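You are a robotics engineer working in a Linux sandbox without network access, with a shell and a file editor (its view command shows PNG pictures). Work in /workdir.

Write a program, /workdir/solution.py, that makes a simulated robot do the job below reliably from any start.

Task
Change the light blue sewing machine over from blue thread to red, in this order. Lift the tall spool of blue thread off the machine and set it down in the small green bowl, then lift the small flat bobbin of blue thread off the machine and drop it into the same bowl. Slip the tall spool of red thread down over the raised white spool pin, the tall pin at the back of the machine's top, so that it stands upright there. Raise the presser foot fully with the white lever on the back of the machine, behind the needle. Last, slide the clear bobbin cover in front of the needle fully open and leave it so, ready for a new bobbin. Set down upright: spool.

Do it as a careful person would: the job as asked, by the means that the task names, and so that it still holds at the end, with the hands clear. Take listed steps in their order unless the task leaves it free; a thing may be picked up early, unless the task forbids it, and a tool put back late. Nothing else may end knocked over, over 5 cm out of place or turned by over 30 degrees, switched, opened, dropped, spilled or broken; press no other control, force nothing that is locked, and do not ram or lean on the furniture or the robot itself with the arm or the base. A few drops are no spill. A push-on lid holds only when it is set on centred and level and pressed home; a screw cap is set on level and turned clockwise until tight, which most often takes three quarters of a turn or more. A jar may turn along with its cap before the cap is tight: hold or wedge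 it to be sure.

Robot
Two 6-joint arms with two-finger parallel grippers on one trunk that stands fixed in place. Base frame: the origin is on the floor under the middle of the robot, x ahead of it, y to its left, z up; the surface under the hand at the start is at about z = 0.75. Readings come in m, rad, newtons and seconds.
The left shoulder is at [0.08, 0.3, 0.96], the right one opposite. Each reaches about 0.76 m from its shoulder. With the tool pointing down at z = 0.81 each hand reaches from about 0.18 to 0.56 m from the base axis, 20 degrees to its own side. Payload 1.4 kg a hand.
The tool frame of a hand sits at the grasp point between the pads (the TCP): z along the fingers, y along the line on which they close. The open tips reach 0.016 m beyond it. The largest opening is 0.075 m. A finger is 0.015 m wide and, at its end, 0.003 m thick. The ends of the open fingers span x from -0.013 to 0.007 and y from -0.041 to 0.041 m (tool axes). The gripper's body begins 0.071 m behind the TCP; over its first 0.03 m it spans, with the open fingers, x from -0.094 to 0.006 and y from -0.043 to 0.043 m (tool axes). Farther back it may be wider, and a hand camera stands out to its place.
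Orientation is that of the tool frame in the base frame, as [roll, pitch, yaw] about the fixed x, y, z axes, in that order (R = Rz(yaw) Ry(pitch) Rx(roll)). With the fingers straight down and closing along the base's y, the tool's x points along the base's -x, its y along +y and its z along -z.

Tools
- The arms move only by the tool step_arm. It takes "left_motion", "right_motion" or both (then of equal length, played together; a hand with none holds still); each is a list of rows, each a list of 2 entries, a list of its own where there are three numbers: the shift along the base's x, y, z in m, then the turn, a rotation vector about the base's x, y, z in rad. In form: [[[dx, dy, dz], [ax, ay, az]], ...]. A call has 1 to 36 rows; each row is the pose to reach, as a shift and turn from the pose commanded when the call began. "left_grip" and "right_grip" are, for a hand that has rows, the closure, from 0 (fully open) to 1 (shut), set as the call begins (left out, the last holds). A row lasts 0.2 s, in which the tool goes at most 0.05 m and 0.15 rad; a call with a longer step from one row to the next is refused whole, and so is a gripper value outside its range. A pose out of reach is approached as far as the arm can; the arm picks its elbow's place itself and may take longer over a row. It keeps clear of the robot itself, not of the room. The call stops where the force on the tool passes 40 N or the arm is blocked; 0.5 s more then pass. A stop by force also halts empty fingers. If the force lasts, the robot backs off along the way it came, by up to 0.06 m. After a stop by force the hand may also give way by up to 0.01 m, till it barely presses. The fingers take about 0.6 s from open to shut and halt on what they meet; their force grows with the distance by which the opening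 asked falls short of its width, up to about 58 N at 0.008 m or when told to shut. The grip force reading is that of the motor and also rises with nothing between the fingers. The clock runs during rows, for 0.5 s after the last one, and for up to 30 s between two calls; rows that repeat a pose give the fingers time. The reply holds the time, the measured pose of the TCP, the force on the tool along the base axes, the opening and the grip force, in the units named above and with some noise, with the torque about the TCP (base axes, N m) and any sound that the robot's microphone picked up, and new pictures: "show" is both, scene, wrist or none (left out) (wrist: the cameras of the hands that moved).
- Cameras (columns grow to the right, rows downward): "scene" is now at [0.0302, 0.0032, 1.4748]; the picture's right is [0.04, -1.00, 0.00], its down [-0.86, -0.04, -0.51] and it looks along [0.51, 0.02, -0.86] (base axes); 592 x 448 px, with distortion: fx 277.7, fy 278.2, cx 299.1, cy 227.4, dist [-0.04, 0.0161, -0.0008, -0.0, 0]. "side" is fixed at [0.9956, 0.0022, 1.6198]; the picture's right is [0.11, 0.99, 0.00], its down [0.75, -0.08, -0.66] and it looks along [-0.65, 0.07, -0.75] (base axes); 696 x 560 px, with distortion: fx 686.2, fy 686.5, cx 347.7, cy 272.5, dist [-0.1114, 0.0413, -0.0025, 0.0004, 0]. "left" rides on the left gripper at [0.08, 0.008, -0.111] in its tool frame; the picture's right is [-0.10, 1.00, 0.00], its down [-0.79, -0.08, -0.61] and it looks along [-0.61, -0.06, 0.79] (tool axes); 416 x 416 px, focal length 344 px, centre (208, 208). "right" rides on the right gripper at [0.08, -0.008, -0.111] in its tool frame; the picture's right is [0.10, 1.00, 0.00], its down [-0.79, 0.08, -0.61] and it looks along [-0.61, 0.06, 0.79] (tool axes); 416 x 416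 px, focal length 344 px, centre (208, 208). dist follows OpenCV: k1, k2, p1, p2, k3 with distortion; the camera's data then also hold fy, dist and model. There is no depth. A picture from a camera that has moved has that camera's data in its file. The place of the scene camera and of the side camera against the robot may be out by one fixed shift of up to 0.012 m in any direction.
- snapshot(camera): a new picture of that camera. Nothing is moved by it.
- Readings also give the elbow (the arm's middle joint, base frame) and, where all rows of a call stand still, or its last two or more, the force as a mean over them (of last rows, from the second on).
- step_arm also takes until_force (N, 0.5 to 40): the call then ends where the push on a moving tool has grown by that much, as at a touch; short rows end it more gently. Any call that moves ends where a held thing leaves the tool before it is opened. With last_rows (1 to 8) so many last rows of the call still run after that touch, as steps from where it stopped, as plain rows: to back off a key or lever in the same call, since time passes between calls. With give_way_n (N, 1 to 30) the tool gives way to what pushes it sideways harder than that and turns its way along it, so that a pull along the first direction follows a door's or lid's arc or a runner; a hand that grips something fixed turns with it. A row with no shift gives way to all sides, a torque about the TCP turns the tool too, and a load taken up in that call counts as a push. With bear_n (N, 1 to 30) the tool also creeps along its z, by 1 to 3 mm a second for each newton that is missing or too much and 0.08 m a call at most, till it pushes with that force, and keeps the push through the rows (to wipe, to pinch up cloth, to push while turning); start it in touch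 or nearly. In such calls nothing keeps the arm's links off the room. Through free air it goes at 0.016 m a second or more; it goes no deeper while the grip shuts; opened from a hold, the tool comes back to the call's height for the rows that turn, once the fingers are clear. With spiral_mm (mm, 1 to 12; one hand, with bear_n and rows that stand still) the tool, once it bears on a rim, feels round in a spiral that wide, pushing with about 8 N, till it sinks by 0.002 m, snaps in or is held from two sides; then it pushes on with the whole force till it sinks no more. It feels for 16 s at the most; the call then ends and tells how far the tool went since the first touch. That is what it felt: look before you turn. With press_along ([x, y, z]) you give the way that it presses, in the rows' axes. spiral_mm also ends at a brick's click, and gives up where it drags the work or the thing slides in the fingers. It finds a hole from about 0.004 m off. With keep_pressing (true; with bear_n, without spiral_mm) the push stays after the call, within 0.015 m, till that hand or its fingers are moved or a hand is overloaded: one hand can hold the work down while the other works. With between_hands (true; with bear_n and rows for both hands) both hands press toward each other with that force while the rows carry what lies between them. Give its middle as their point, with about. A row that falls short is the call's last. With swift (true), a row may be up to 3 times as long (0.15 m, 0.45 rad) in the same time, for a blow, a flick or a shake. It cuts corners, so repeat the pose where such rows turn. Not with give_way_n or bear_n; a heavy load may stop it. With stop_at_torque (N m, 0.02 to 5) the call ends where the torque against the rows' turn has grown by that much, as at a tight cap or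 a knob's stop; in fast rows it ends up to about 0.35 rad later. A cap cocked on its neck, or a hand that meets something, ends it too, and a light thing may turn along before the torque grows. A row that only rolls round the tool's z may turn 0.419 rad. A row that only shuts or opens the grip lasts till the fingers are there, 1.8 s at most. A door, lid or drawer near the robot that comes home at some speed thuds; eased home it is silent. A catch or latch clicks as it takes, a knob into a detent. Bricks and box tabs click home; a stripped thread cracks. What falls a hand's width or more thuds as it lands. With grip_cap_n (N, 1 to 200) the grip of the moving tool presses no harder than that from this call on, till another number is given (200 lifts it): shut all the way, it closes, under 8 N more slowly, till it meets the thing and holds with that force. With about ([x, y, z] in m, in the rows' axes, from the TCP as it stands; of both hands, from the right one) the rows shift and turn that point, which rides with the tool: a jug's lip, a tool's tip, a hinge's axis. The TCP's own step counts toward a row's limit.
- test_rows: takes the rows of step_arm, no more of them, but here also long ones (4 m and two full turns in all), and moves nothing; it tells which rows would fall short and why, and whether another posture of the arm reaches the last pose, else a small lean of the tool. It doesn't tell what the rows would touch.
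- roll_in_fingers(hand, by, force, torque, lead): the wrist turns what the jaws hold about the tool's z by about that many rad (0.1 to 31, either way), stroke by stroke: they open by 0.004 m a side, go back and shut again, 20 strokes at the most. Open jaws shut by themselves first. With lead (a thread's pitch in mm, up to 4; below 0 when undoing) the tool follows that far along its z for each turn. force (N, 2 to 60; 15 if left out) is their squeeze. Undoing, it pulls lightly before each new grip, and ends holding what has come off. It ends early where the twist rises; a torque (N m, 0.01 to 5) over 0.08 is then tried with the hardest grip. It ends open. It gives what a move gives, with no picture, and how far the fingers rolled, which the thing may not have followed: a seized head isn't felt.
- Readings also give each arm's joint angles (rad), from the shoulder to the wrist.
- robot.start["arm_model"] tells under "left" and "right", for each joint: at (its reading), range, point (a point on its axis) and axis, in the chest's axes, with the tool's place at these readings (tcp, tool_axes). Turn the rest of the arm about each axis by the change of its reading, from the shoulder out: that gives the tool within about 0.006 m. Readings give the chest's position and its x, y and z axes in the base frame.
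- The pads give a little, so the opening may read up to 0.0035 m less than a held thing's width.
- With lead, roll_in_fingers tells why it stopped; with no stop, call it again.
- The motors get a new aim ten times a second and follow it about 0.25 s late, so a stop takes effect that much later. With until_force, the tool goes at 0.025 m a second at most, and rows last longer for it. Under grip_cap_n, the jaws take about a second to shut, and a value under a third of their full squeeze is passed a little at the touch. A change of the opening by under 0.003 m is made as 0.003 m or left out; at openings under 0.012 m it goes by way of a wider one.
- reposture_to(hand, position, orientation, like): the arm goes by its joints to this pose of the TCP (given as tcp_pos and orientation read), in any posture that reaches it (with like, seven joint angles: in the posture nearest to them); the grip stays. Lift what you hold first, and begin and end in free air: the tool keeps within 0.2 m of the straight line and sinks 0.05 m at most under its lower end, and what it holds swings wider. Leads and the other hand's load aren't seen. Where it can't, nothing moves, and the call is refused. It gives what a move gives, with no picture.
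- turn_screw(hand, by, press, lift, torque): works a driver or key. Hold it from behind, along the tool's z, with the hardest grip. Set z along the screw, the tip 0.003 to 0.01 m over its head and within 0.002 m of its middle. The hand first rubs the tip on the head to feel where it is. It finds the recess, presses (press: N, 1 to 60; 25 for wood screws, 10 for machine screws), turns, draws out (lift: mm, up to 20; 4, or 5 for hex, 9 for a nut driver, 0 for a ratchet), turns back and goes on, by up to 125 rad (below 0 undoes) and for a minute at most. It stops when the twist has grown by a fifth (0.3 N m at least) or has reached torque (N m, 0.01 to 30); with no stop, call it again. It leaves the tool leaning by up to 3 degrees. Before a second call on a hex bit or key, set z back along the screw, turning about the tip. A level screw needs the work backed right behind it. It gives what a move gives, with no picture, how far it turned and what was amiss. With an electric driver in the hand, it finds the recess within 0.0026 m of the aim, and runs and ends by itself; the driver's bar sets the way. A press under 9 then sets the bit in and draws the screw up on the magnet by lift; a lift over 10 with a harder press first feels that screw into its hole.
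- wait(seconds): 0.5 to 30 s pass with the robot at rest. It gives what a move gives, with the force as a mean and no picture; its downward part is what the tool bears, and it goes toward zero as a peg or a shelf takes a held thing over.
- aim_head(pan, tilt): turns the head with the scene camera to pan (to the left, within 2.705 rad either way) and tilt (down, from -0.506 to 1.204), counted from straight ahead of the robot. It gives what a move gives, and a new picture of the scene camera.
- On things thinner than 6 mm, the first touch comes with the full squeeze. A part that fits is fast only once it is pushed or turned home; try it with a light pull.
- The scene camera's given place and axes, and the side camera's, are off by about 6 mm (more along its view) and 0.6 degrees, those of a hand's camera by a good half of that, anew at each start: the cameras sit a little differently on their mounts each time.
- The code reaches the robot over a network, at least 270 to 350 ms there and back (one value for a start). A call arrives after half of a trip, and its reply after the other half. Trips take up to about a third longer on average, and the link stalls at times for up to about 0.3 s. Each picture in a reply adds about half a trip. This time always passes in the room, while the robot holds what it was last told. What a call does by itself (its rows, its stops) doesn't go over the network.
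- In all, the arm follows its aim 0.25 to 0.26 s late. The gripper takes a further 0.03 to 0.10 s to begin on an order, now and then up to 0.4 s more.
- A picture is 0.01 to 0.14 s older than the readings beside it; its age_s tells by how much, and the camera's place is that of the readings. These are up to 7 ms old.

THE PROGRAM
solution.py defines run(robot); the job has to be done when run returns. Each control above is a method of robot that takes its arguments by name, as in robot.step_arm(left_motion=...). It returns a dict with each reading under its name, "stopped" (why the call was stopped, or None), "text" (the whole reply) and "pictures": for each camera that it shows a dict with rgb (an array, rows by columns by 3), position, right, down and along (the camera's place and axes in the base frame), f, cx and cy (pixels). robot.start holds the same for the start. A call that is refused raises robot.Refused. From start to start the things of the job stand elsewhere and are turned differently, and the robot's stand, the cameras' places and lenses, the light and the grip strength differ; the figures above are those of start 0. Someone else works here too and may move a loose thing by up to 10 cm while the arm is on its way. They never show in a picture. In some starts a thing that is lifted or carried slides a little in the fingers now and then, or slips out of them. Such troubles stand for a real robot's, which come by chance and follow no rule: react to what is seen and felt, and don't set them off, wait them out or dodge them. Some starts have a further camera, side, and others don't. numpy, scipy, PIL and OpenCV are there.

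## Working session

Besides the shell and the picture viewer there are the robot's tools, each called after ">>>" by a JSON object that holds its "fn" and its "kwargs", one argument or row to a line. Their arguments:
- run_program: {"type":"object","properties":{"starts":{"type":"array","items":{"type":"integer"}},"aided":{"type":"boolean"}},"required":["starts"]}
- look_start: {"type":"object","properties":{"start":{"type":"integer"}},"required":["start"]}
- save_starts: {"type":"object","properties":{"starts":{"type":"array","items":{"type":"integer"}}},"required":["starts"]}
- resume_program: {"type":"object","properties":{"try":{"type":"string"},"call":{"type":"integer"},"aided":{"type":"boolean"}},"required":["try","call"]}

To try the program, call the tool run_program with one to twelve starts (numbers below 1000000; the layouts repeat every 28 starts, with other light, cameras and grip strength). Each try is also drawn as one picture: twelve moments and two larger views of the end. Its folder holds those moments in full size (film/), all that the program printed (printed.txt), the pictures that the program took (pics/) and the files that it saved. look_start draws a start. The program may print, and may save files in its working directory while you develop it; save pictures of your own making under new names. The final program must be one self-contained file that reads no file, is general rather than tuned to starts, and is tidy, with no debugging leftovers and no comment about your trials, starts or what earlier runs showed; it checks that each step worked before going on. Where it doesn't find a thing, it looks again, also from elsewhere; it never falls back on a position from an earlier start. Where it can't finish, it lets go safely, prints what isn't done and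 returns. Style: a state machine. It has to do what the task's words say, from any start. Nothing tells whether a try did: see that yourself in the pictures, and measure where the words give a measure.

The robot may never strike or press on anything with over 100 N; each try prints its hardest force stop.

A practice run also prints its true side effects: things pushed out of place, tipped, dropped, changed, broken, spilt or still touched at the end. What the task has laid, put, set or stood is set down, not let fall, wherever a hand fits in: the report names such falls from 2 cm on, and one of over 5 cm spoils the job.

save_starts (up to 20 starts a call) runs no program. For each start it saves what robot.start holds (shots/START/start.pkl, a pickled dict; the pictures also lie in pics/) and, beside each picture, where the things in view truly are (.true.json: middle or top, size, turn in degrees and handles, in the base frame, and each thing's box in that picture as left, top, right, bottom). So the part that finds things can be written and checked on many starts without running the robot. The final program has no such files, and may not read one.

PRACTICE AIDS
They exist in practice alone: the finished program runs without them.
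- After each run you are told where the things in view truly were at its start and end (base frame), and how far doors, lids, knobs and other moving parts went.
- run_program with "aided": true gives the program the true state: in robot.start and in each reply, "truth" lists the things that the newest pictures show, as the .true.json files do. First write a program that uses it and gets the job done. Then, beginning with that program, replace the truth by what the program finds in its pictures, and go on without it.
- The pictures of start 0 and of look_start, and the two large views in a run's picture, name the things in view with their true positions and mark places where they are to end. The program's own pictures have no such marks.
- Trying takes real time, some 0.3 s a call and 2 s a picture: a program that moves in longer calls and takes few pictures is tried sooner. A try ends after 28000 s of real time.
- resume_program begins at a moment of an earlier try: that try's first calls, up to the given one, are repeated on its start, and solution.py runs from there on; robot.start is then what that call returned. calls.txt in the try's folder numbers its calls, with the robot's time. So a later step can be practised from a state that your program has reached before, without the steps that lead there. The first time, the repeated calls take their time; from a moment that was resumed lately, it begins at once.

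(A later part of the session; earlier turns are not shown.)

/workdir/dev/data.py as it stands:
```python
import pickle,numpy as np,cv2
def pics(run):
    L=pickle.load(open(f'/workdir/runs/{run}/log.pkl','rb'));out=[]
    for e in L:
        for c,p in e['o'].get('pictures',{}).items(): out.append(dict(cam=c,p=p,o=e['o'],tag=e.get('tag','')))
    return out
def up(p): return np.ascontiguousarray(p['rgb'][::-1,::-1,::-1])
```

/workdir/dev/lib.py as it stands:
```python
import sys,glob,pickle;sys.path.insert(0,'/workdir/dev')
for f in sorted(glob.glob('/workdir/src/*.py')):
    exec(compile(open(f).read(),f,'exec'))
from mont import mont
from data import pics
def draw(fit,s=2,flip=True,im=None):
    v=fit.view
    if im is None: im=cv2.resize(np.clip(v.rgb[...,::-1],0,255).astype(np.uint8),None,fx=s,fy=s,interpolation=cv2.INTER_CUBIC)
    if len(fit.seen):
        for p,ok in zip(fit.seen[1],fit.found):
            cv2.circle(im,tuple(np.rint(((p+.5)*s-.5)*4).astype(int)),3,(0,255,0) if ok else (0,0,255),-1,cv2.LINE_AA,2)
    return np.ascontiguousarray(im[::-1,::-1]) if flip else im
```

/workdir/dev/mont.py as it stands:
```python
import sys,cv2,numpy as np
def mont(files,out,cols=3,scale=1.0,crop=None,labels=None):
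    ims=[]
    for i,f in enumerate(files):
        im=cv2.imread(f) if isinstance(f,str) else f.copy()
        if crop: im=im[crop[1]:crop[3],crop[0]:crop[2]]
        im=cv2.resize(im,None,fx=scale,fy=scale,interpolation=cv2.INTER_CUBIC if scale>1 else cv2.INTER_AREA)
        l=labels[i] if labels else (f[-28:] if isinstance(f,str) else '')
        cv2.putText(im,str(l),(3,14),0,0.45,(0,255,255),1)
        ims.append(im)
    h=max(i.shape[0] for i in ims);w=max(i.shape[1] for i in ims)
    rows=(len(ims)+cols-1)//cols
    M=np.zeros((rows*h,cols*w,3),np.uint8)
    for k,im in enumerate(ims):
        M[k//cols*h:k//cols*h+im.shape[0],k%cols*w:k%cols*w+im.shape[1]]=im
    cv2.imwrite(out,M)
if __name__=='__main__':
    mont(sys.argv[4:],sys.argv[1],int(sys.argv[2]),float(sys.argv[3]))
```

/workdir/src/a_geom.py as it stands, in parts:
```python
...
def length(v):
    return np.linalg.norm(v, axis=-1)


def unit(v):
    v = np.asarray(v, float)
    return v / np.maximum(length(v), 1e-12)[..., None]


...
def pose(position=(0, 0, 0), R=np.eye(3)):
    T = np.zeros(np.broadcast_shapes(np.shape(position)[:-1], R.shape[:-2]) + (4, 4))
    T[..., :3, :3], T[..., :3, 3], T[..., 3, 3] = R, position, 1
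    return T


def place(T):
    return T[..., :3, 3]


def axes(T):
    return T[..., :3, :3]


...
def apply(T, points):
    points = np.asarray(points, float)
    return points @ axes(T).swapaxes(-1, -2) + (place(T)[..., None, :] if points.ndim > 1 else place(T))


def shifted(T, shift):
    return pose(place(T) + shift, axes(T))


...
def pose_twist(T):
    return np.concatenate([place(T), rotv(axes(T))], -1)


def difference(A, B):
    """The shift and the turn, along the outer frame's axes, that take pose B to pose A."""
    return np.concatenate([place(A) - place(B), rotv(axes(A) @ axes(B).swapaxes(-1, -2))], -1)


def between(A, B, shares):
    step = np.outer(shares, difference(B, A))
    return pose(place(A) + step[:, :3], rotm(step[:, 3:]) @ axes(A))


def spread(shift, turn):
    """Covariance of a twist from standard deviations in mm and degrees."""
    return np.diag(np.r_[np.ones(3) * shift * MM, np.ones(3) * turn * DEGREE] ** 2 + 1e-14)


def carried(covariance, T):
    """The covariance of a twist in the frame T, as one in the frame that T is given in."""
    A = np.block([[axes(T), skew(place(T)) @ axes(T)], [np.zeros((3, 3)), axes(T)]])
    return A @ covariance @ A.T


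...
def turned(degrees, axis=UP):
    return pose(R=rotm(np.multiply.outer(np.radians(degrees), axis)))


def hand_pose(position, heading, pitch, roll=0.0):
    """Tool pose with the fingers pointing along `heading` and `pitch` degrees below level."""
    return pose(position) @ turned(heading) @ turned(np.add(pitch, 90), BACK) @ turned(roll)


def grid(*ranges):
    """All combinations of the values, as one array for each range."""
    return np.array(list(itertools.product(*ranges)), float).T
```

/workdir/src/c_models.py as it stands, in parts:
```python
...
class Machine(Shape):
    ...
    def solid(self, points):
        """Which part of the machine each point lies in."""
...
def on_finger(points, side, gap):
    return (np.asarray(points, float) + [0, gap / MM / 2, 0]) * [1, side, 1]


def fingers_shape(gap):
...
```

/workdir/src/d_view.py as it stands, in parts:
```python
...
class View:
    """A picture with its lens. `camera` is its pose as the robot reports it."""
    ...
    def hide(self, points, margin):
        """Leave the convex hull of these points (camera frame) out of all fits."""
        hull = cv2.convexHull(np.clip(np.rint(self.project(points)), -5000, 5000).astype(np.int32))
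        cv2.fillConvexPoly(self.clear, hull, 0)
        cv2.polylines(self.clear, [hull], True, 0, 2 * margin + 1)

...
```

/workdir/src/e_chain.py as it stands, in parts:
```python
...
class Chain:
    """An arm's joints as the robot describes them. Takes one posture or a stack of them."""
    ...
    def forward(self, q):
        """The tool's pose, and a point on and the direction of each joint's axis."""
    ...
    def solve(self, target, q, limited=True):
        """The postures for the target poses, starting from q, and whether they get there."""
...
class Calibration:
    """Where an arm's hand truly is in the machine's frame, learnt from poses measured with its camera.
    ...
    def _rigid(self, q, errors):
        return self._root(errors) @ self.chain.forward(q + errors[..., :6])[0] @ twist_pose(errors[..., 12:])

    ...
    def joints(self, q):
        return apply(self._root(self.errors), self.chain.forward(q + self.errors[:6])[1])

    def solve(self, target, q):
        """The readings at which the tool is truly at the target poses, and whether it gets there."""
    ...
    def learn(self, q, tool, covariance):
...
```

```bash
cd /workdir/dev && echo $PYTHONPATH; python < /tmp/t.py
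```

```text
4 [ 8.45  8.93 11.02  2.62  7.97 -2.53] [11.05 11.96 11.37  3.22  4.79  3.34] meas [1.23 1.71 1.74 0.2  0.27 0.21] m2 3.7 0.004
5 [ 0.16  0.13 -1.    0.08  0.17  0.05] [1.87 2.01 1.61 0.28 0.29 0.24] meas [0.78 0.94 0.87 0.15 0.16 0.11] m2 0.7 0.004
6 [-0.42  0.02 -0.42 -0.27  0.03 -0.07] [0.88 0.98 0.88 0.17 0.17 0.14] meas [0.65 0.71 0.55 0.12 0.13 0.08] m2 3.3 0.004
7 [-0.32 -1.93 -0.1   0.02  0.12  0.33] [0.87 0.9  0.8  0.18 0.16 0.16] meas [0.43 0.41 0.27 0.08 0.08 0.07] m2 12.3 0.005
8 [ 1.08  3.52 -0.59 -0.34  0.23 -0.04] [0.73 0.67 0.63 0.14 0.14 0.15] meas [0.4  0.53 0.41 0.11 0.1  0.12] m2 43.5 0.005
9 [ 1.11 -0.27  0.14  0.11 -0.01 -0.03] [0.71 0.7  0.64 0.15 0.14 0.16] meas [0.55 0.52 0.52 0.14 0.16 0.16] m2 2.9 0.002
10 [-0.21 -0.68 -0.21  0.09 -0.07  0.05] [0.77 0.73 0.74 0.16 0.17 0.18] meas [0.34 0.42 0.54 0.16 0.16 0.18] m2 2.4 0.002
11 [ 0.22  0.73 -0.56  0.18 -0.08 -0.02] [0.65 0.64 0.8  0.17 0.17 0.18] meas [0.25 0.25 0.26 0.13 0.11 0.12] m2 1.8 0.002
14 [-1.1  -2.37  1.66  0.25  0.06  0.19] [1.13 1.08 1.19 0.21 0.23 0.24] meas [0.31 0.39 0.23 0.12 0.09 0.07] m2 10.6 0.002
15 [-0.87 -0.18 -0.48  0.11  0.02  0.13] [0.64 0.61 0.57 0.14 0.13 0.12] meas [0.39 0.47 0.23 0.14 0.12 0.09] m2 3.9 0.003
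16 [ 0.81  1.49  1.16 -0.09  0.09  0.06] [0.6  0.64 0.58 0.14 0.15 0.13] meas [0.38 0.41 0.29 0.1  0.12 0.07] m2 14.4 0.003
17 [ 0.03  0.43 -0.18 -0.09 -0.01  0.1 ] [0.87 0.91 0.85 0.19 0.21 0.18] meas [0.44 0.4  0.3  0.09 0.13 0.07] m2 0.7 0.003
18 [ 0.04  0.96 -1.83 -0.07  0.03 -0.05] [0.61 0.67 0.58 0.13 0.15 0.13] meas [0.24 0.3  0.26 0.09 0.09 0.06] m2 12.5 0.003
19 [ 0.02  0.61 -0.29 -0.11 -0.17 -0.01] [1.03 1.01 1.03 0.2  0.2  0.2 ] meas [0.28 0.22 0.31 0.07 0.11 0.06] m2 1.4 0.003
20 [-0.13 -0.04  0.91 -0.   -0.22 -0.07] [0.88 0.86 0.96 0.18 0.19 0.18] meas [0.26 0.18 0.26 0.05 0.12 0.07] m2 1.7 0.003
21 [-0.22  0.01  0.29  0.09 -0.21 -0.07] [0.92 0.85 0.89 0.18 0.18 0.18] meas [0.47 0.37 0.33 0.11 0.13 0.12] m2 1.3 0.003
22 [-0.18 -0.58 -0.5   0.31  0.1   0.01] [1.03 1.04 1.01 0.22 0.22 0.21] meas [0.3  0.35 0.35 0.08 0.09 0.07] m2 2.7 0.003
23 [ 0.45 -0.84 -0.6   0.14  0.01 -0.  ] [1.18 1.26 1.19 0.25 0.27 0.24] meas [0.45 0.27 0.46 0.09 0.16 0.06] m2 1.1 0.003
24 [ 0.03 -1.07  1.59 -0.13 -0.04  0.27] [1.31 1.19 1.23 0.24 0.29 0.23] meas [0.87 0.19 0.54 0.06 0.36 0.08] m2 3.8 0.003
25 [ 0.24 -3.36  0.55  0.22 -0.04  0.15] [1.06 1.08 1.01 0.21 0.23 0.2 ] meas [0.51 0.5  0.66 0.11 0.14 0.1 ] m2 12.0 0.004
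26 [-0.29 -1.1  -0.88  0.09  0.    0.14] [0.92 0.93 0.89 0.18 0.19 0.18] meas [0.97 0.98 0.91 0.18 0.23 0.2 ] m2 3.0 0.004
27 [-0.67 -1.64  0.28  0.14 -0.08  0.1 ] [0.89 0.87 0.88 0.18 0.18 0.18] meas [0.62 0.64 0.7  0.12 0.13 0.08] m2 5.3 0.004
[-0.45  0.15  0.35  7.96 -1.4   1.15] [-0.25  4.41 -3.07  0.25 -0.12  0.22] [-0.87  0.03 -1.14  0.05  0.17 -0.01]
400 193 0.05337643623352051 [0.03 0.03 0.01 0.   0.   0.  ]
33 [ 0.66  2.38 -2.94 -0.26 -0.46  2.51] [11.05 11.29 12.86  3.52  4.47  3.48] meas [0.37 0.45 0.36 0.08 0.08 0.07] m2 0.7 0.004
34 [ 0.95 -0.95 -0.03  0.21  0.05  0.17] [1.32 1.59 1.37 0.19 0.2  0.18] meas [0.36 0.36 0.25 0.07 0.08 0.06] m2 4.2 0.004
35 [-0.17  1.33  0.19 -0.14  0.11  0.13] [0.89 0.97 0.86 0.18 0.17 0.17] meas [0.39 0.32 0.21 0.07 0.1  0.07] m2 2.7 0.004
36 [ 0.47  0.16 -0.51 -0.02  0.04 -0.07] [0.79 0.84 0.69 0.16 0.16 0.16] meas [0.37 0.3  1.08 0.1  0.17 0.16] m2 0.6 0.005
37 [ 0.63  1.01 -2.16  0.29  0.3   0.02] [0.82 0.78 0.98 0.16 0.17 0.17] meas [0.89 4.1  2.44 1.1  0.27 0.26] m2 3.3 0.005
38 [-0.91  1.98  0.64 -0.09  0.16 -0.26] [1.1  0.9  1.18 0.19 0.21 0.18] meas [0.19 0.21 0.3  0.08 0.1  0.08] m2 11.1 0.002
39 [-0.15 -0.9   0.96  0.07  0.16 -0.04] [0.76 0.81 0.82 0.18 0.2  0.16] meas [0.27 0.21 0.15 0.08 0.07 0.05] m2 3.7 0.002
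40 [ 1.01  0.67 -0.35  0.1  -0.03  0.01] [0.77 0.83 0.75 0.19 0.18 0.16] meas [0.33 0.25 0.16 0.07 0.1  0.06] m2 2.2 0.002
41 [ 1.07  0.03 -0.18  0.03 -0.02  0.1 ] [0.7  0.74 0.62 0.14 0.15 0.14] meas [0.23 0.29 0.23 0.12 0.08 0.1 ] m2 2.8 0.002
42 [ 0.65 -0.39 -0.58  0.3   0.1   0.24] [0.45 0.49 0.45 0.12 0.12 0.11] meas [0.25 0.3  0.26 0.18 0.09 0.12] m2 9.1 0.003
43 [ 1.42  0.29  0.53  0.29 -0.75 -0.34] [0.47 0.48 0.49 0.13 0.12 0.12] meas [0.19 0.36 0.5  0.3  0.18 0.17] m2 28.1 0.002
44 [1.37 0.05 1.09 0.33 0.18 0.13] [0.96 0.97 0.97 0.19 0.18 0.18] meas [0.43 0.53 0.33 0.14 0.1  0.15] m2 7.0 0.003
45 [ 0.41 -0.17 -0.95  0.12 -0.01  0.06] [0.92 0.89 0.87 0.2  0.19 0.18] meas [0.38 0.52 0.29 0.16 0.11 0.14] m2 1.5 0.003
46 [ 0.64  0.95 -2.31  0.17  0.13  0.1 ] [1.04 1.   0.95 0.22 0.21 0.21] meas [0.48 0.71 0.4  0.24 0.18 0.11] m2 5.9 0.003
47 [ 0.61 -1.12 -1.13 -0.5   0.13  0.32] [1.09 1.17 1.06 0.27 0.26 0.23] meas [0.57 0.63 0.42 0.18 0.24 0.16] m2 6.2 0.003
48 [-0.6   1.03 -0.3   0.03 -0.13 -0.32] [0.99 1.04 1.01 0.21 0.22 0.2 ] meas [0.43 0.41 0.37 0.09 0.11 0.06] m2 4.5 0.003
[-0.2  -0.23  0.39 -0.38 -0.69  2.4 ] [ 0.49  0.5  -0.35 -0.17 -0.18 -0.2 ] [ 0.84 -0.06 -2.48 -0.01  0.2   0.05]
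400 93 0.056458473205566406 [0. 0. 0. 0. 0. 0.]
[[-1.  0.  0.  0.]
 [ 0.  1.  0.  0.]
 [-0.  0. -1.  0.]
 [ 0.  0.  0.  1.]]
```

```bash
cd /workdir/dev && cat > /tmp/t.py <<'E'
from lib import *
from scipy.optimize import least_squares
np.set_printoptions(linewidth=200,suppress=True,precision=2)
P=pics('004_start38');PS=pickle.load(open('/workdir/dev/poses38.pkl','rb'))
st=P[0]['o'];sc=np.r_[[1e3]*3,[57.3]*3]
for h in('left','right'):
    ch=Chain(st['arm_model'][h],pose(st['chest position']))
    cal=Calibration(ch,inv(pose([.65,-.033,.75])))
    v=View(st['pictures'][h]);rd=lambda o:pose(o[h+'_tcp_pos'],Rotation.from_euler('xyz',o[h+'_orientation']).as_matrix())
    T=inv(v.camera)@rd(st);f=Fit(v,fingers_shape(.075),T,carried(spread(np.array([2,2,4]),.25),inv(T)))
    Q=[];S=[];TT=[];W=[];q0=ch.rest;s=np.zeros(6);I=[]
    for i,p in enumerate(P):
        if p['cam']!=h or i<4:continue
        o=p['o'];q,ok=ch.solve(rd(o),np.array(o[h+'_joint angles'])[ch.used],False)
        # direction at the end of the straight line
        qb,_=ch.solve(between(ch.forward(q0)[0],rd(o),np.linspace(0,1,20)),q,False)
        for d in np.diff(qb,axis=0): s=np.clip(s+d/.004,-1,1)
        q0=q
        if i not in PS or i==32:continue
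        T,H=PS[i];tool=inv(T)@f.pose;C=carried(np.linalg.inv(H+np.eye(6)),inv(tool))+spread(.3,.06)
        Q.append(q);S.append(s);TT.append(tool);W.append(np.linalg.cholesky(np.linalg.inv(C)).T);I.append(i)
    Q,S,TT,W=map(np.array,(Q,S,TT,W))
    tool,pts,ways=ch.forward(Q);com=(place(tool)+2*pts[:,5])/3
    G=dot(np.cross(com[:,None]-pts,[0,0,-1]),ways)
    for mode in('','play','play sag'):
        def res(x,raw=False):
            e=pose_twist(inv(cal._rigid(Q+S*x[18:24]*('play' in mode)+G*x[24:]*('sag' in mode),x[:18]))@TT)
            return e*sc if raw else np.r_[dot(W,e[:,None]).ravel(),x/np.r_[np.sqrt(np.diag(cal.PRIOR)),[.005]*6,[.05]*6]]
        r=least_squares(res,np.zeros(30),x_scale=.01);x=r.x
        print(h,mode,round(r.cost,1),res(x,True).std(0),'play',x[18:24]*1e3,'+-',np.sqrt(np.diag(np.linalg.inv(r.jac.T@r.jac)))[18:24]*1e3,'sag',x[24:]*1e3)
E
python < /tmp/t.py
```

```text
left  305.2 [0.59 1.22 0.67 0.16 0.14 0.14] play [0. 0. 0. 0. 0. 0.] +- [5. 5. 5. 5. 5. 5.] sag [0. 0. 0. 0. 0. 0.]
left play 69.2 [0.45 0.32 0.5  0.1  0.11 0.09] play [-3.25 -0.07  0.07 -0.17 -0.58 -1.1 ] +- [0.15 0.19 0.21 0.25 0.28 0.38] sag [0. 0. 0. 0. 0. 0.]
left play sag 54.0 [0.4  0.3  0.39 0.09 0.1  0.08] play [-3.21 -0.89 -0.37 -0.02 -0.67 -0.95] +- [0.15 0.26 0.23 0.28 0.29 0.38] sag [ 0.    7.47 22.64 28.35 74.51  0.97]
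right  161.8 [0.71 0.76 0.78 0.18 0.23 0.14] play [0. 0. 0. 0. 0. 0.] +- [5. 5. 5. 5. 5. 5.] sag [0. 0. 0. 0. 0. 0.]
right play 65.6 [0.42 0.54 0.59 0.15 0.22 0.12] play [-2.44  0.1   0.54  0.44 -0.24  0.98] +- [0.2  0.26 0.27 0.27 0.41 0.49] sag [0. 0. 0. 0. 0. 0.]
right play sag 60.0 [0.38 0.52 0.59 0.16 0.2  0.11] play [-2.48 -0.19  0.4   0.63 -0.45  0.65] +- [0.2  0.3  0.27 0.28 0.43 0.5 ] sag [  0.    12.4  -30.87  61.81  -7.39  -0.05]
```

```bash
cd /workdir && cat > src/f_room.py <<'E'
# ---------------------------------------------------------------- keeping clear

def box(x, y, z):
    """The distance function of a box, given by its spans in mm."""
    low, high = np.transpose([x, y, z]) * MM

    def distance(points):
        out = np.abs(points - (low + high) / 2) - (high - low) / 2
        return length(np.maximum(out, 0)) + np.minimum(out.max(-1), 0)
    return distance


def post(foot, radius, height):
    """The distance function of a cylinder that stands on the pose `foot`; sizes in mm."""
    def distance(points):
        p = apply(inv(foot), points)
        out = np.stack([length(p[..., :2]) - radius * MM, np.abs(p[..., 2] - height * MM / 2) - height * MM / 2], -1)
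        return length(np.maximum(out, 0)) + np.minimum(out.max(-1), 0)
    return distance


def dish(foot):
    """The distance function of the bowl's wall."""
    def distance(points):
        p = apply(inv(foot), points)
        p = np.stack([length(p[..., :2]), p[..., 2]], -1)[..., None, :]
        a, way = BOWL_WALL[:-1] * MM, np.diff(BOWL_WALL, axis=0) * MM
        return length(p - a - np.clip(dot(p - a, way) / dot(way, way), 0, 1)[..., None] * way).min(-1) - 2 * MM
    return distance


class Room:
    """What the arms keep clear of, by name, in the machine's frame."""

    def __init__(self, base):
        plate = box((-150, 165), (-420, 420), (800, 865))
        mast = box((-100, 0), (-50, 50), (800, 1600))
        self.solids = {
            'table': lambda points: points[..., 2],
            'plate': lambda points: plate(apply(inv(base), points)),
            'mast': lambda points: mast(apply(inv(base), points)),
            'top': box((-198, 59), (-79, 19), (162, 236)),
            'head': box((-198, -110), (-71, 19), (126, 170)),
            'pillar': box((-30, 59), (-79, 19), (0, 170)),
            'bed': box((-214, 60), (-80, 20), (0, 67)),
            'foot': box((-208, 60), (-88, 23), (0, 41)),
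            'needle': box((-163, -135), (-42, 0), (67, 126)),
            'stitch dial': box((-103, -52), (-95, -79), (172, 223)),
            'tension dial': box((-140, -126), (-85, -79), (190, 218)),
            'reverse lever': box((-7, 17), (-97, -79), (90, 112)),
            'handwheel': box((59, 84), (-62, 2), (158, 222)),
            'plugs': box((59, 100), (-65, 0), (0, 110)),
            'thread guide': box((-150, -118), (-12, 10), (236, 252)),
            'lever': box((-159, -139), (19, 62), (120, 172)),
            'pin': post(PIN, PIN_RADIUS, PIN_HEIGHT),
            'winder': post(WINDER, 10, 14),
            'knob': post(KNOB, 8, 14),
        }

    def distance(self, points, ignore=()):
        return np.min([solid(points) for name, solid in self.solids.items() if name not in ignore], 0)


def finger_points():
    """Points on a finger, with y counted outward from its pad."""
    sections = np.array([(-71, -70, 24), (-45, -47, 19), (-15, -28, 6), (1, -17.3, 4.5), (15.2, -4.6, 3)])
    points = []
    for z in (15.2, 10, 4, -3, -11, -20, -30, -43, -57, -71):
        top, thickness = (np.interp(z, sections[:, 0], column) for column in sections.T[1:])
        points += [(x, y, z) for x in np.linspace(top, 6.5, 3) for y in (0, thickness)]
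    return np.array(points)


def hand_balls(gap, camera):
    """Centres in the tool frame, and radii, of balls that fill a hand and its camera."""
    fingers = [on_finger(finger_points(), side, gap) * MM for side in (-1, 1)]
    body = grid((-82, -56, -31, -6), (-33, -11, 11, 33), (-86,)).T * MM
    motor = grid((-44,), (0,), (-120, -145, -170)).T * MM
    cube = apply(camera, grid((-12.5, 12.5), (-12.5, 12.5), (-25, 0)).T * MM)
    stalk = np.linspace(mm(-10, 0, -130), cube.mean(0), 5)
    parts = [(np.concatenate(fingers), 0), (body, 15), (motor, 36), (cube, 0), (stalk, 12.5)]
    return np.concatenate([p for p, _ in parts]), np.concatenate([np.full(len(p), r * MM) for p, r in parts])


def arm_balls(joints):
    """Centres and radii of balls along the forearm and the wrist."""
    shares = np.linspace(0, 1, 6)[:, None]
    forearm = joints[..., 2:3, :] * (1 - shares) + joints[..., 3:4, :] * shares
    return np.concatenate([forearm, joints[..., 4:5, :]], -2), np.full(7, 45 * MM)


E
cat > src/g_arm.py <<'E'
# ---------------------------------------------------------------- an arm

class Trouble(Exception):
    """A step could not be carried out."""


class Arm:
    """Moves one arm in the machine's frame, and looks through its camera."""

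    LAG = np.array([6, 12, 9, 5, 5, 5]) * 1e-3       # by so much each joint trails its command
    PLAY = np.array([2.8, 0, 0, 0, 0, 0]) * 1e-3     # the first joint has no weight on it to take up its play
    OPEN = 75 * MM

    def __init__(self, robot, side):
        self.robot, self.side = robot, side
        start = robot.start
        self.chain = Chain(start['arm_model'][side], pose(start['chest position'], np.transpose(start['chest axes'])))
        self.q = self.chain.rest
        self._read(start)
        self.command = self.reading
        self.calibration = self.room = self.held = None
        view = View(start['pictures'][side])
        guess = inv(view.camera) @ self.reading
        fit = Fit(view, fingers_shape(self.gap), guess, carried(spread([2, 2, 4], 0.2), inv(guess)))
        self.camera = inv(fit.pose if fit.share > 0.5 else guess)

    def settle_in(self, room, base):
        self.room, self.calibration = room, Calibration(self.chain, base)

    @property
    def tool(self):
        return self.calibration.tool(self.q)

    def _read(self, reply):
        value = lambda name: np.array(reply[f'{self.side}_{name}'], float)
        self.reading = pose(value('tcp_pos'), Rotation.from_euler('xyz', value('orientation')).as_matrix())
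        motors = self.chain.solve(self.reading, value('joint angles')[self.chain.used], limited=False)[0]
        self.q = np.clip(self.q, motors - self.PLAY, motors + self.PLAY)
        self.gap, self.squeeze, self.force = float(value('finger_gap')), value('grasp_force'), value('contact_force')

    # ------------------------------------------------------------ moving

    def _send(self, commands, **options):
        rows = difference(commands, self.command)
        reply = self.robot.step_arm(**{f'{self.side}_motion': rows.reshape(-1, 2, 3).tolist()}, **options)
        self._read(reply)
        self.command = self.reading if reply['stopped'] else commands[-1]
        return reply

    def _lag(self):
        return self.chain.solve(self.command, self.q, limited=False)[0] - self.q

    def follow(self, postures, afresh=False, **options):
        """Go through the postures, one a row, leading each joint by its lag. Tells whether nothing stopped the arm."""
        lag = np.clip(self._lag(), -self.LAG, self.LAG) if afresh else self._lag()
        leads = []
        for step in np.diff(np.r_[[self.q], postures], axis=0):
            way = np.sign(step) * (np.abs(step) > 3e-4)
            ahead = np.maximum(way * lag, -self.LAG)
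            lag = np.where(way, way * np.maximum(ahead, np.minimum(ahead + 2 * np.abs(step), self.LAG)), lag)
            leads.append(lag)
        commands = self._in_short_steps(postures + leads)
        before = postures[np.abs(postures[:, 0] - postures[-1, 0]) > 3 * self.PLAY[0]]
        self.q = before[-1] if len(before) else self.q
        return not any(self._send(commands[i:i + 36], **options)['stopped'] for i in range(0, len(commands), 36))

    def _in_short_steps(self, postures):
        commands = [self.command]
        for command in self.chain.forward(postures)[0]:
            count = self._rows_for(commands[-1], command, 45 * MM, 0.14)
            commands += list(between(commands[-1], command, np.arange(1, count + 1) / count))
        return np.array(commands[1:])

    @staticmethod
    def _rows_for(A, B, shift, turn):
        step = difference(A, B)
        return int(max(length(step[:3]) / shift, length(step[3:]) / turn)) + 1

    def sweep(self, start, end):
        """Postures on the joints' straight way, a row apart."""
        tools = self.chain.forward(np.linspace(start, end, 5))[0]
        steps = difference(tools[1:], tools[:-1])
        count = int(4 * max(length(steps[:, :3]).max() / (32 * MM), length(steps[:, 3:]).max() / 0.11)) + 1
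        return np.linspace(start, end, count + 1)[1:]

    def clearance(self, q, gap=None, ignore=(), held=None):
        """The least distance to the room at each posture. `held` is the pose of a spool in the tool frame."""
        centres, radii = hand_balls(self.gap if gap is None else gap, self.camera)
        links, link_radii = arm_balls(self.calibration.joints(q))
        if held is not None:
            centres, radii = np.r_[centres, apply(held, np.outer([10, 22, 34], UP) * MM)], np.r_[radii, mm(16, 16, 16)]
        points = np.concatenate([apply(self.calibration.tool(q), centres), links], -2)
        return (self.room.distance(points, ignore) - np.r_[radii, link_radii]).min(-1)

    def _is_free(self, start, end, margin):
        """Whether the joints' straight way keeps `margin` clear, or as clear as its ends do."""
        tools = self.chain.forward(np.array([start, end]))[0]
        way = np.linspace(start, end, self._rows_for(*tools, 12 * MM, 0.06) + 2)
        clear = self.clearance(way, held=self.held)
        from_start = np.r_[0, np.cumsum(length(np.diff(place(self.chain.forward(way)[0]), axis=0)))]
        eased = np.minimum(clear[0] + 0.1 * from_start, clear[-1] + 0.1 * (from_start[-1] - from_start))
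        return np.all(clear >= np.minimum(margin, eased - 1.5 * MM))

    def _route(self, goal, margin):
        """Postures to go by: none if the way is free, or else the cheapest of some raised and drawn-back ones."""
        if self._is_free(self.q, goal, margin):
            return []
        ends = self.calibration.tool(np.array([self.q, goal]))
        vias = []
        for end, q in zip(ends, (self.q, goal)):
            rise, retreat, aside = grid((0, 40, 100, 180, 280), (0, 50, 120, 200), (-80, 0, 80)) * MM
            backward = -unit(end[:3, 2] * [1, 1, 0])
            shifts = np.outer(rise, UP) + np.outer(retreat, backward) + np.outer(aside, np.cross(UP, backward))
            postures, reached = self.calibration.solve(shifted(end, shifts), q)
            postures = postures[reached]
            vias.append([q] + list(postures[self.clearance(postures, held=self.held) > margin]))
        cost = lambda *way: length(np.diff(way, axis=0) * [2, 2, 1.5, 1, 1, 0.5]).sum()
        known = {}

        def is_free(a, b):
            key = a.tobytes() + b.tobytes()
            if key not in known:
                known[key] = self._is_free(a, b, margin)
            return known[key]
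        for a, b in sorted(itertools.product(*vias), key=lambda via: cost(self.q, *via, goal)):
            if len(known) < 400 and is_free(self.q, a) and is_free(b, goal) and is_free(a, b):
                return [a, b]
        raise Trouble(f'the {self.side} arm finds no free way')

    def travel(self, goal, margin=25 * MM):
        """Go to a posture, round whatever is in the way."""
        stops = [self.q, *self._route(goal, margin), goal]
        way = [self.sweep(a, b) for a, b in zip(stops, stops[1:]) if length(a - b) > 1e-6]
        if way and not self.follow(np.concatenate(way), afresh=True):
            raise Trouble(f'the {self.side} arm was stopped on its way')

    def posture_for(self, target):
        q, reached = self.calibration.solve(target, self.q)
        if not np.all(reached):
            raise Trouble(f'out of the {self.side} arm\'s reach')
        return q

    def glide(self, target, step=8 * MM, **options):
        """Go straight to a pose, by `step` a row. Tells whether nothing stopped the arm."""
        count = self._rows_for(self.tool, target, step, step / 0.15)
        way = between(self.tool, target, np.arange(1, count + 1) / count)
        return self.follow(self.calibration.solve(way, self.q)[0], **options)

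    def home_in(self, target, tolerance=1 * MM, tries=6):
        """Go straight to a pose and correct until the readings agree. Tells whether they do."""
        for _ in range(tries):
            self.glide(target)
            miss = difference(target, self.tool)
            if np.all(np.abs(miss[:3]) < tolerance) and length(miss[3:]) < 1.2 * DEGREE:
                return True
        return False

    def set_gap(self, gap, **options):
        closure = float(np.clip(1 - gap / self.OPEN, 0, 1))
        self._send(self.command[None], **{f'{self.side}_grip': closure}, **options)

    # ------------------------------------------------------------ looking

    def picture(self):
        """A picture taken at rest, without the hand itself."""
        view = View(self._send(self.command[None], show='wrist')['pictures'][self.side])
        from_tool = inv(self.camera)
        for side in (-1, 1):
            finger = on_finger(np.r_[finger_points(), FINGER_OUTLINE], side, self.gap) * MM
            for low, high in ((-21, 16), (-47, -14), (-72, -39)):
                part = finger[(finger[:, 2] > low * MM) & (finger[:, 2] < high * MM)]
                view.hide(apply(from_tool, part), 2)
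        view.hide(apply(from_tool, grid((-94, 7), (-75, 75), (-100, -68)).T * MM), 2)
        view.camera = self.tool @ self.camera
        return view

    def correct(self, view):
        """Fit the machine in a picture just taken and learn from it. Tells whether the fit was good."""
        doubt = carried(2 * self.calibration.doubt(self.q) + spread(0.7, 0.15), self.tool)
        fit = Fit(view, MACHINE, inv(view.camera), doubt)
        good = fit.count >= 40 and fit.share > 0.55
        if good:
            tool = inv(self.camera @ fit.pose)
            noise = np.linalg.inv(fit.information + np.linalg.inv(spread(50, 10)))
            self.calibration.learn(self.q, tool, carried(noise, inv(tool)))
            view.camera = self.tool @ self.camera
        return good

    def look(self):
        view = self.picture()
        self.correct(view)
        return view

    def pose_to_see(self, point, heading, elevation, distance, below=8, roll=0):
        """Tool poses from which the camera sees a point `below` degrees under the middle of the upright picture."""
        lens = inv(pose(R=axes(self.camera)))
        sight = hand_pose(point, heading, elevation, roll) @ pose(-np.multiply.outer(distance, UP))
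        return sight @ turned(-90 - 90 * 0) @ turned(np.negative(below), ALONG) @ inv(self.camera)


E
```

```text
(no output)
```

```bash
cd /workdir && python - <<'E'
s=open('src/g_arm.py').read()
s=s.replace("        lens = inv(pose(R=axes(self.camera)))\n","").replace("turned(-90 - 90 * 0)","turned(90)")
open('src/g_arm.py','w').write(s)
E
cat >> src/c_models.py <<'E'
TOP = 235.8 * MM
PIN, PIN_RADIUS, PIN_HEIGHT = pose(mm(0, 0, 235.8)), 2.5, 44
WINDER = pose(mm(20, -23, 235.8))
KNOB = pose(mm(40, -20, 235.8))
BOWL_WALL = np.array([(0, 6), (24, 6), (40, 12), (52, 26), (58, 44)], float)


E
cd dev && cat > /tmp/t.py <<'E'
from lib import *
import json
np.set_printoptions(linewidth=200,suppress=True,precision=2)
D={}
for s in range(40):
    st=pickle.load(open(f'/workdir/shots/{s}/start.pkl','rb'))
    for c in('scene','side'):
        if c not in st['pictures']:continue
        v=View(st['pictures'][c]);th=json.load(open(f'/workdir/shots/{s}/pics/000_{c}.true.json'))['things']
        for t in th:
            if 'box' not in t:continue
            l,u,r,b=t['box'];n=t['name']
            if n=='thread spool':
                n='blue' if t['centre'][2]>.9 else 'red' if t['centre'][1]>-.1 else 'white';fr=(.35,.65,.5,.75)
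            elif n=='small bowl':fr=(.15,.85,.15,.85)
            elif n=='sewing machine':fr=(.3,.6,.3,.6)
            else:continue
            px=v.rgb[int(u+(b-u)*fr[2]):int(u+(b-u)*fr[3])+1,int(l+(r-l)*fr[0]):int(l+(r-l)*fr[1])+1].reshape(-1,3)
            D.setdefault(n,[]).append(np.median(px,0))
            if n=='small bowl':
                D.setdefault('table',[]).append(np.median(v.rgb[max(u-10,0):u-3,l:r].reshape(-1,3),0))
for n,a in D.items():
    a=np.array(a);l=np.log(a+10)
    print(n,len(a),'rgb',np.percentile(a,[0,50,100],axis=0).round(0).tolist())
    for nm,w in(('B-R',[-1,0,1]),('G-RB',[-.5,1,-.5]),('R-G',[1,-1,0]),('G-B',[0,1,-1])):print('   ',nm,np.percentile(l@w,[0,5,50,95,100]))
ims=[pickle.load(open(f'/workdir/shots/{s}/start.pkl','rb'))['pictures']['scene']['rgb'][...,::-1].copy() for s in (3,4,9,14,19,22,27,30,32)]
mont(ims,'/tmp/m.png',3,1,labels=[3,4,9,14,19,22,27,30,32])
E
python < /tmp/t.py
```

```text
blue 80 rgb [[17.0, 25.0, 46.0], [31.0, 41.0, 68.0], [70.0, 82.0, 132.0]]
    B-R [0.41 0.48 0.65 0.85 0.92]
    G-RB [-0.15 -0.15 -0.11 -0.08 -0.05]
    R-G [-0.38 -0.33 -0.2  -0.12 -0.1 ]
    G-B [-0.56 -0.53 -0.44 -0.34 -0.29]
small bowl 80 rgb [[82.0, 98.0, 86.0], [135.0, 154.0, 140.0], [171.0, 195.0, 188.0]]
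    B-R [-0.09 -0.05  0.04  0.14  0.16]
    G-RB [0.07 0.08 0.11 0.14 0.15]
    R-G [-0.19 -0.18 -0.12 -0.07 -0.06]
    G-B [0.   0.03 0.09 0.14 0.16]
table 80 rgb [[26.0, 25.0, 24.0], [136.0, 140.0, 141.0], [238.0, 229.0, 232.0]]
    B-R [-0.74 -0.69  0.01  0.12  0.18]
    G-RB [-0.05 -0.04  0.    0.02  0.11]
    R-G [-0.11 -0.07 -0.01  0.37  0.41]
    G-B [-0.08 -0.07  0.01  0.33  0.37]
red 78 rgb [[30.0, 11.0, 11.0], [78.0, 28.0, 26.0], [202.0, 179.0, 134.0]]
    B-R [-1.11 -1.07 -0.87 -0.4  -0.28]
    G-RB [-0.58 -0.54 -0.4   0.07  0.12]
    R-G [0.09 0.15 0.83 1.07 1.09]
    G-B [-0.09 -0.07  0.03  0.28  0.34]
sewing machine 80 rgb [[85.0, 92.0, 92.0], [157.0, 187.0, 206.0], [220.0, 244.0, 254.0]]
    B-R [-0.09  0.13  0.25  0.34  0.38]
    G-RB [-0.01  0.01  0.04  0.06  0.07]
    R-G [-0.24 -0.22 -0.17 -0.1   0.05]
    G-B [-0.15 -0.14 -0.09 -0.03  0.04]
white 62 rgb [[79.0, 79.0, 75.0], [116.0, 112.0, 106.0], [244.0, 220.0, 162.0]]
    B-R [-0.41 -0.23 -0.09 -0.    0.06]
    G-RB [-0.02 -0.01  0.02  0.05  0.13]
    R-G [-0.05 -0.03  0.03  0.08  0.12]
    G-B [-0.02  0.01  0.07  0.14  0.3 ]
```

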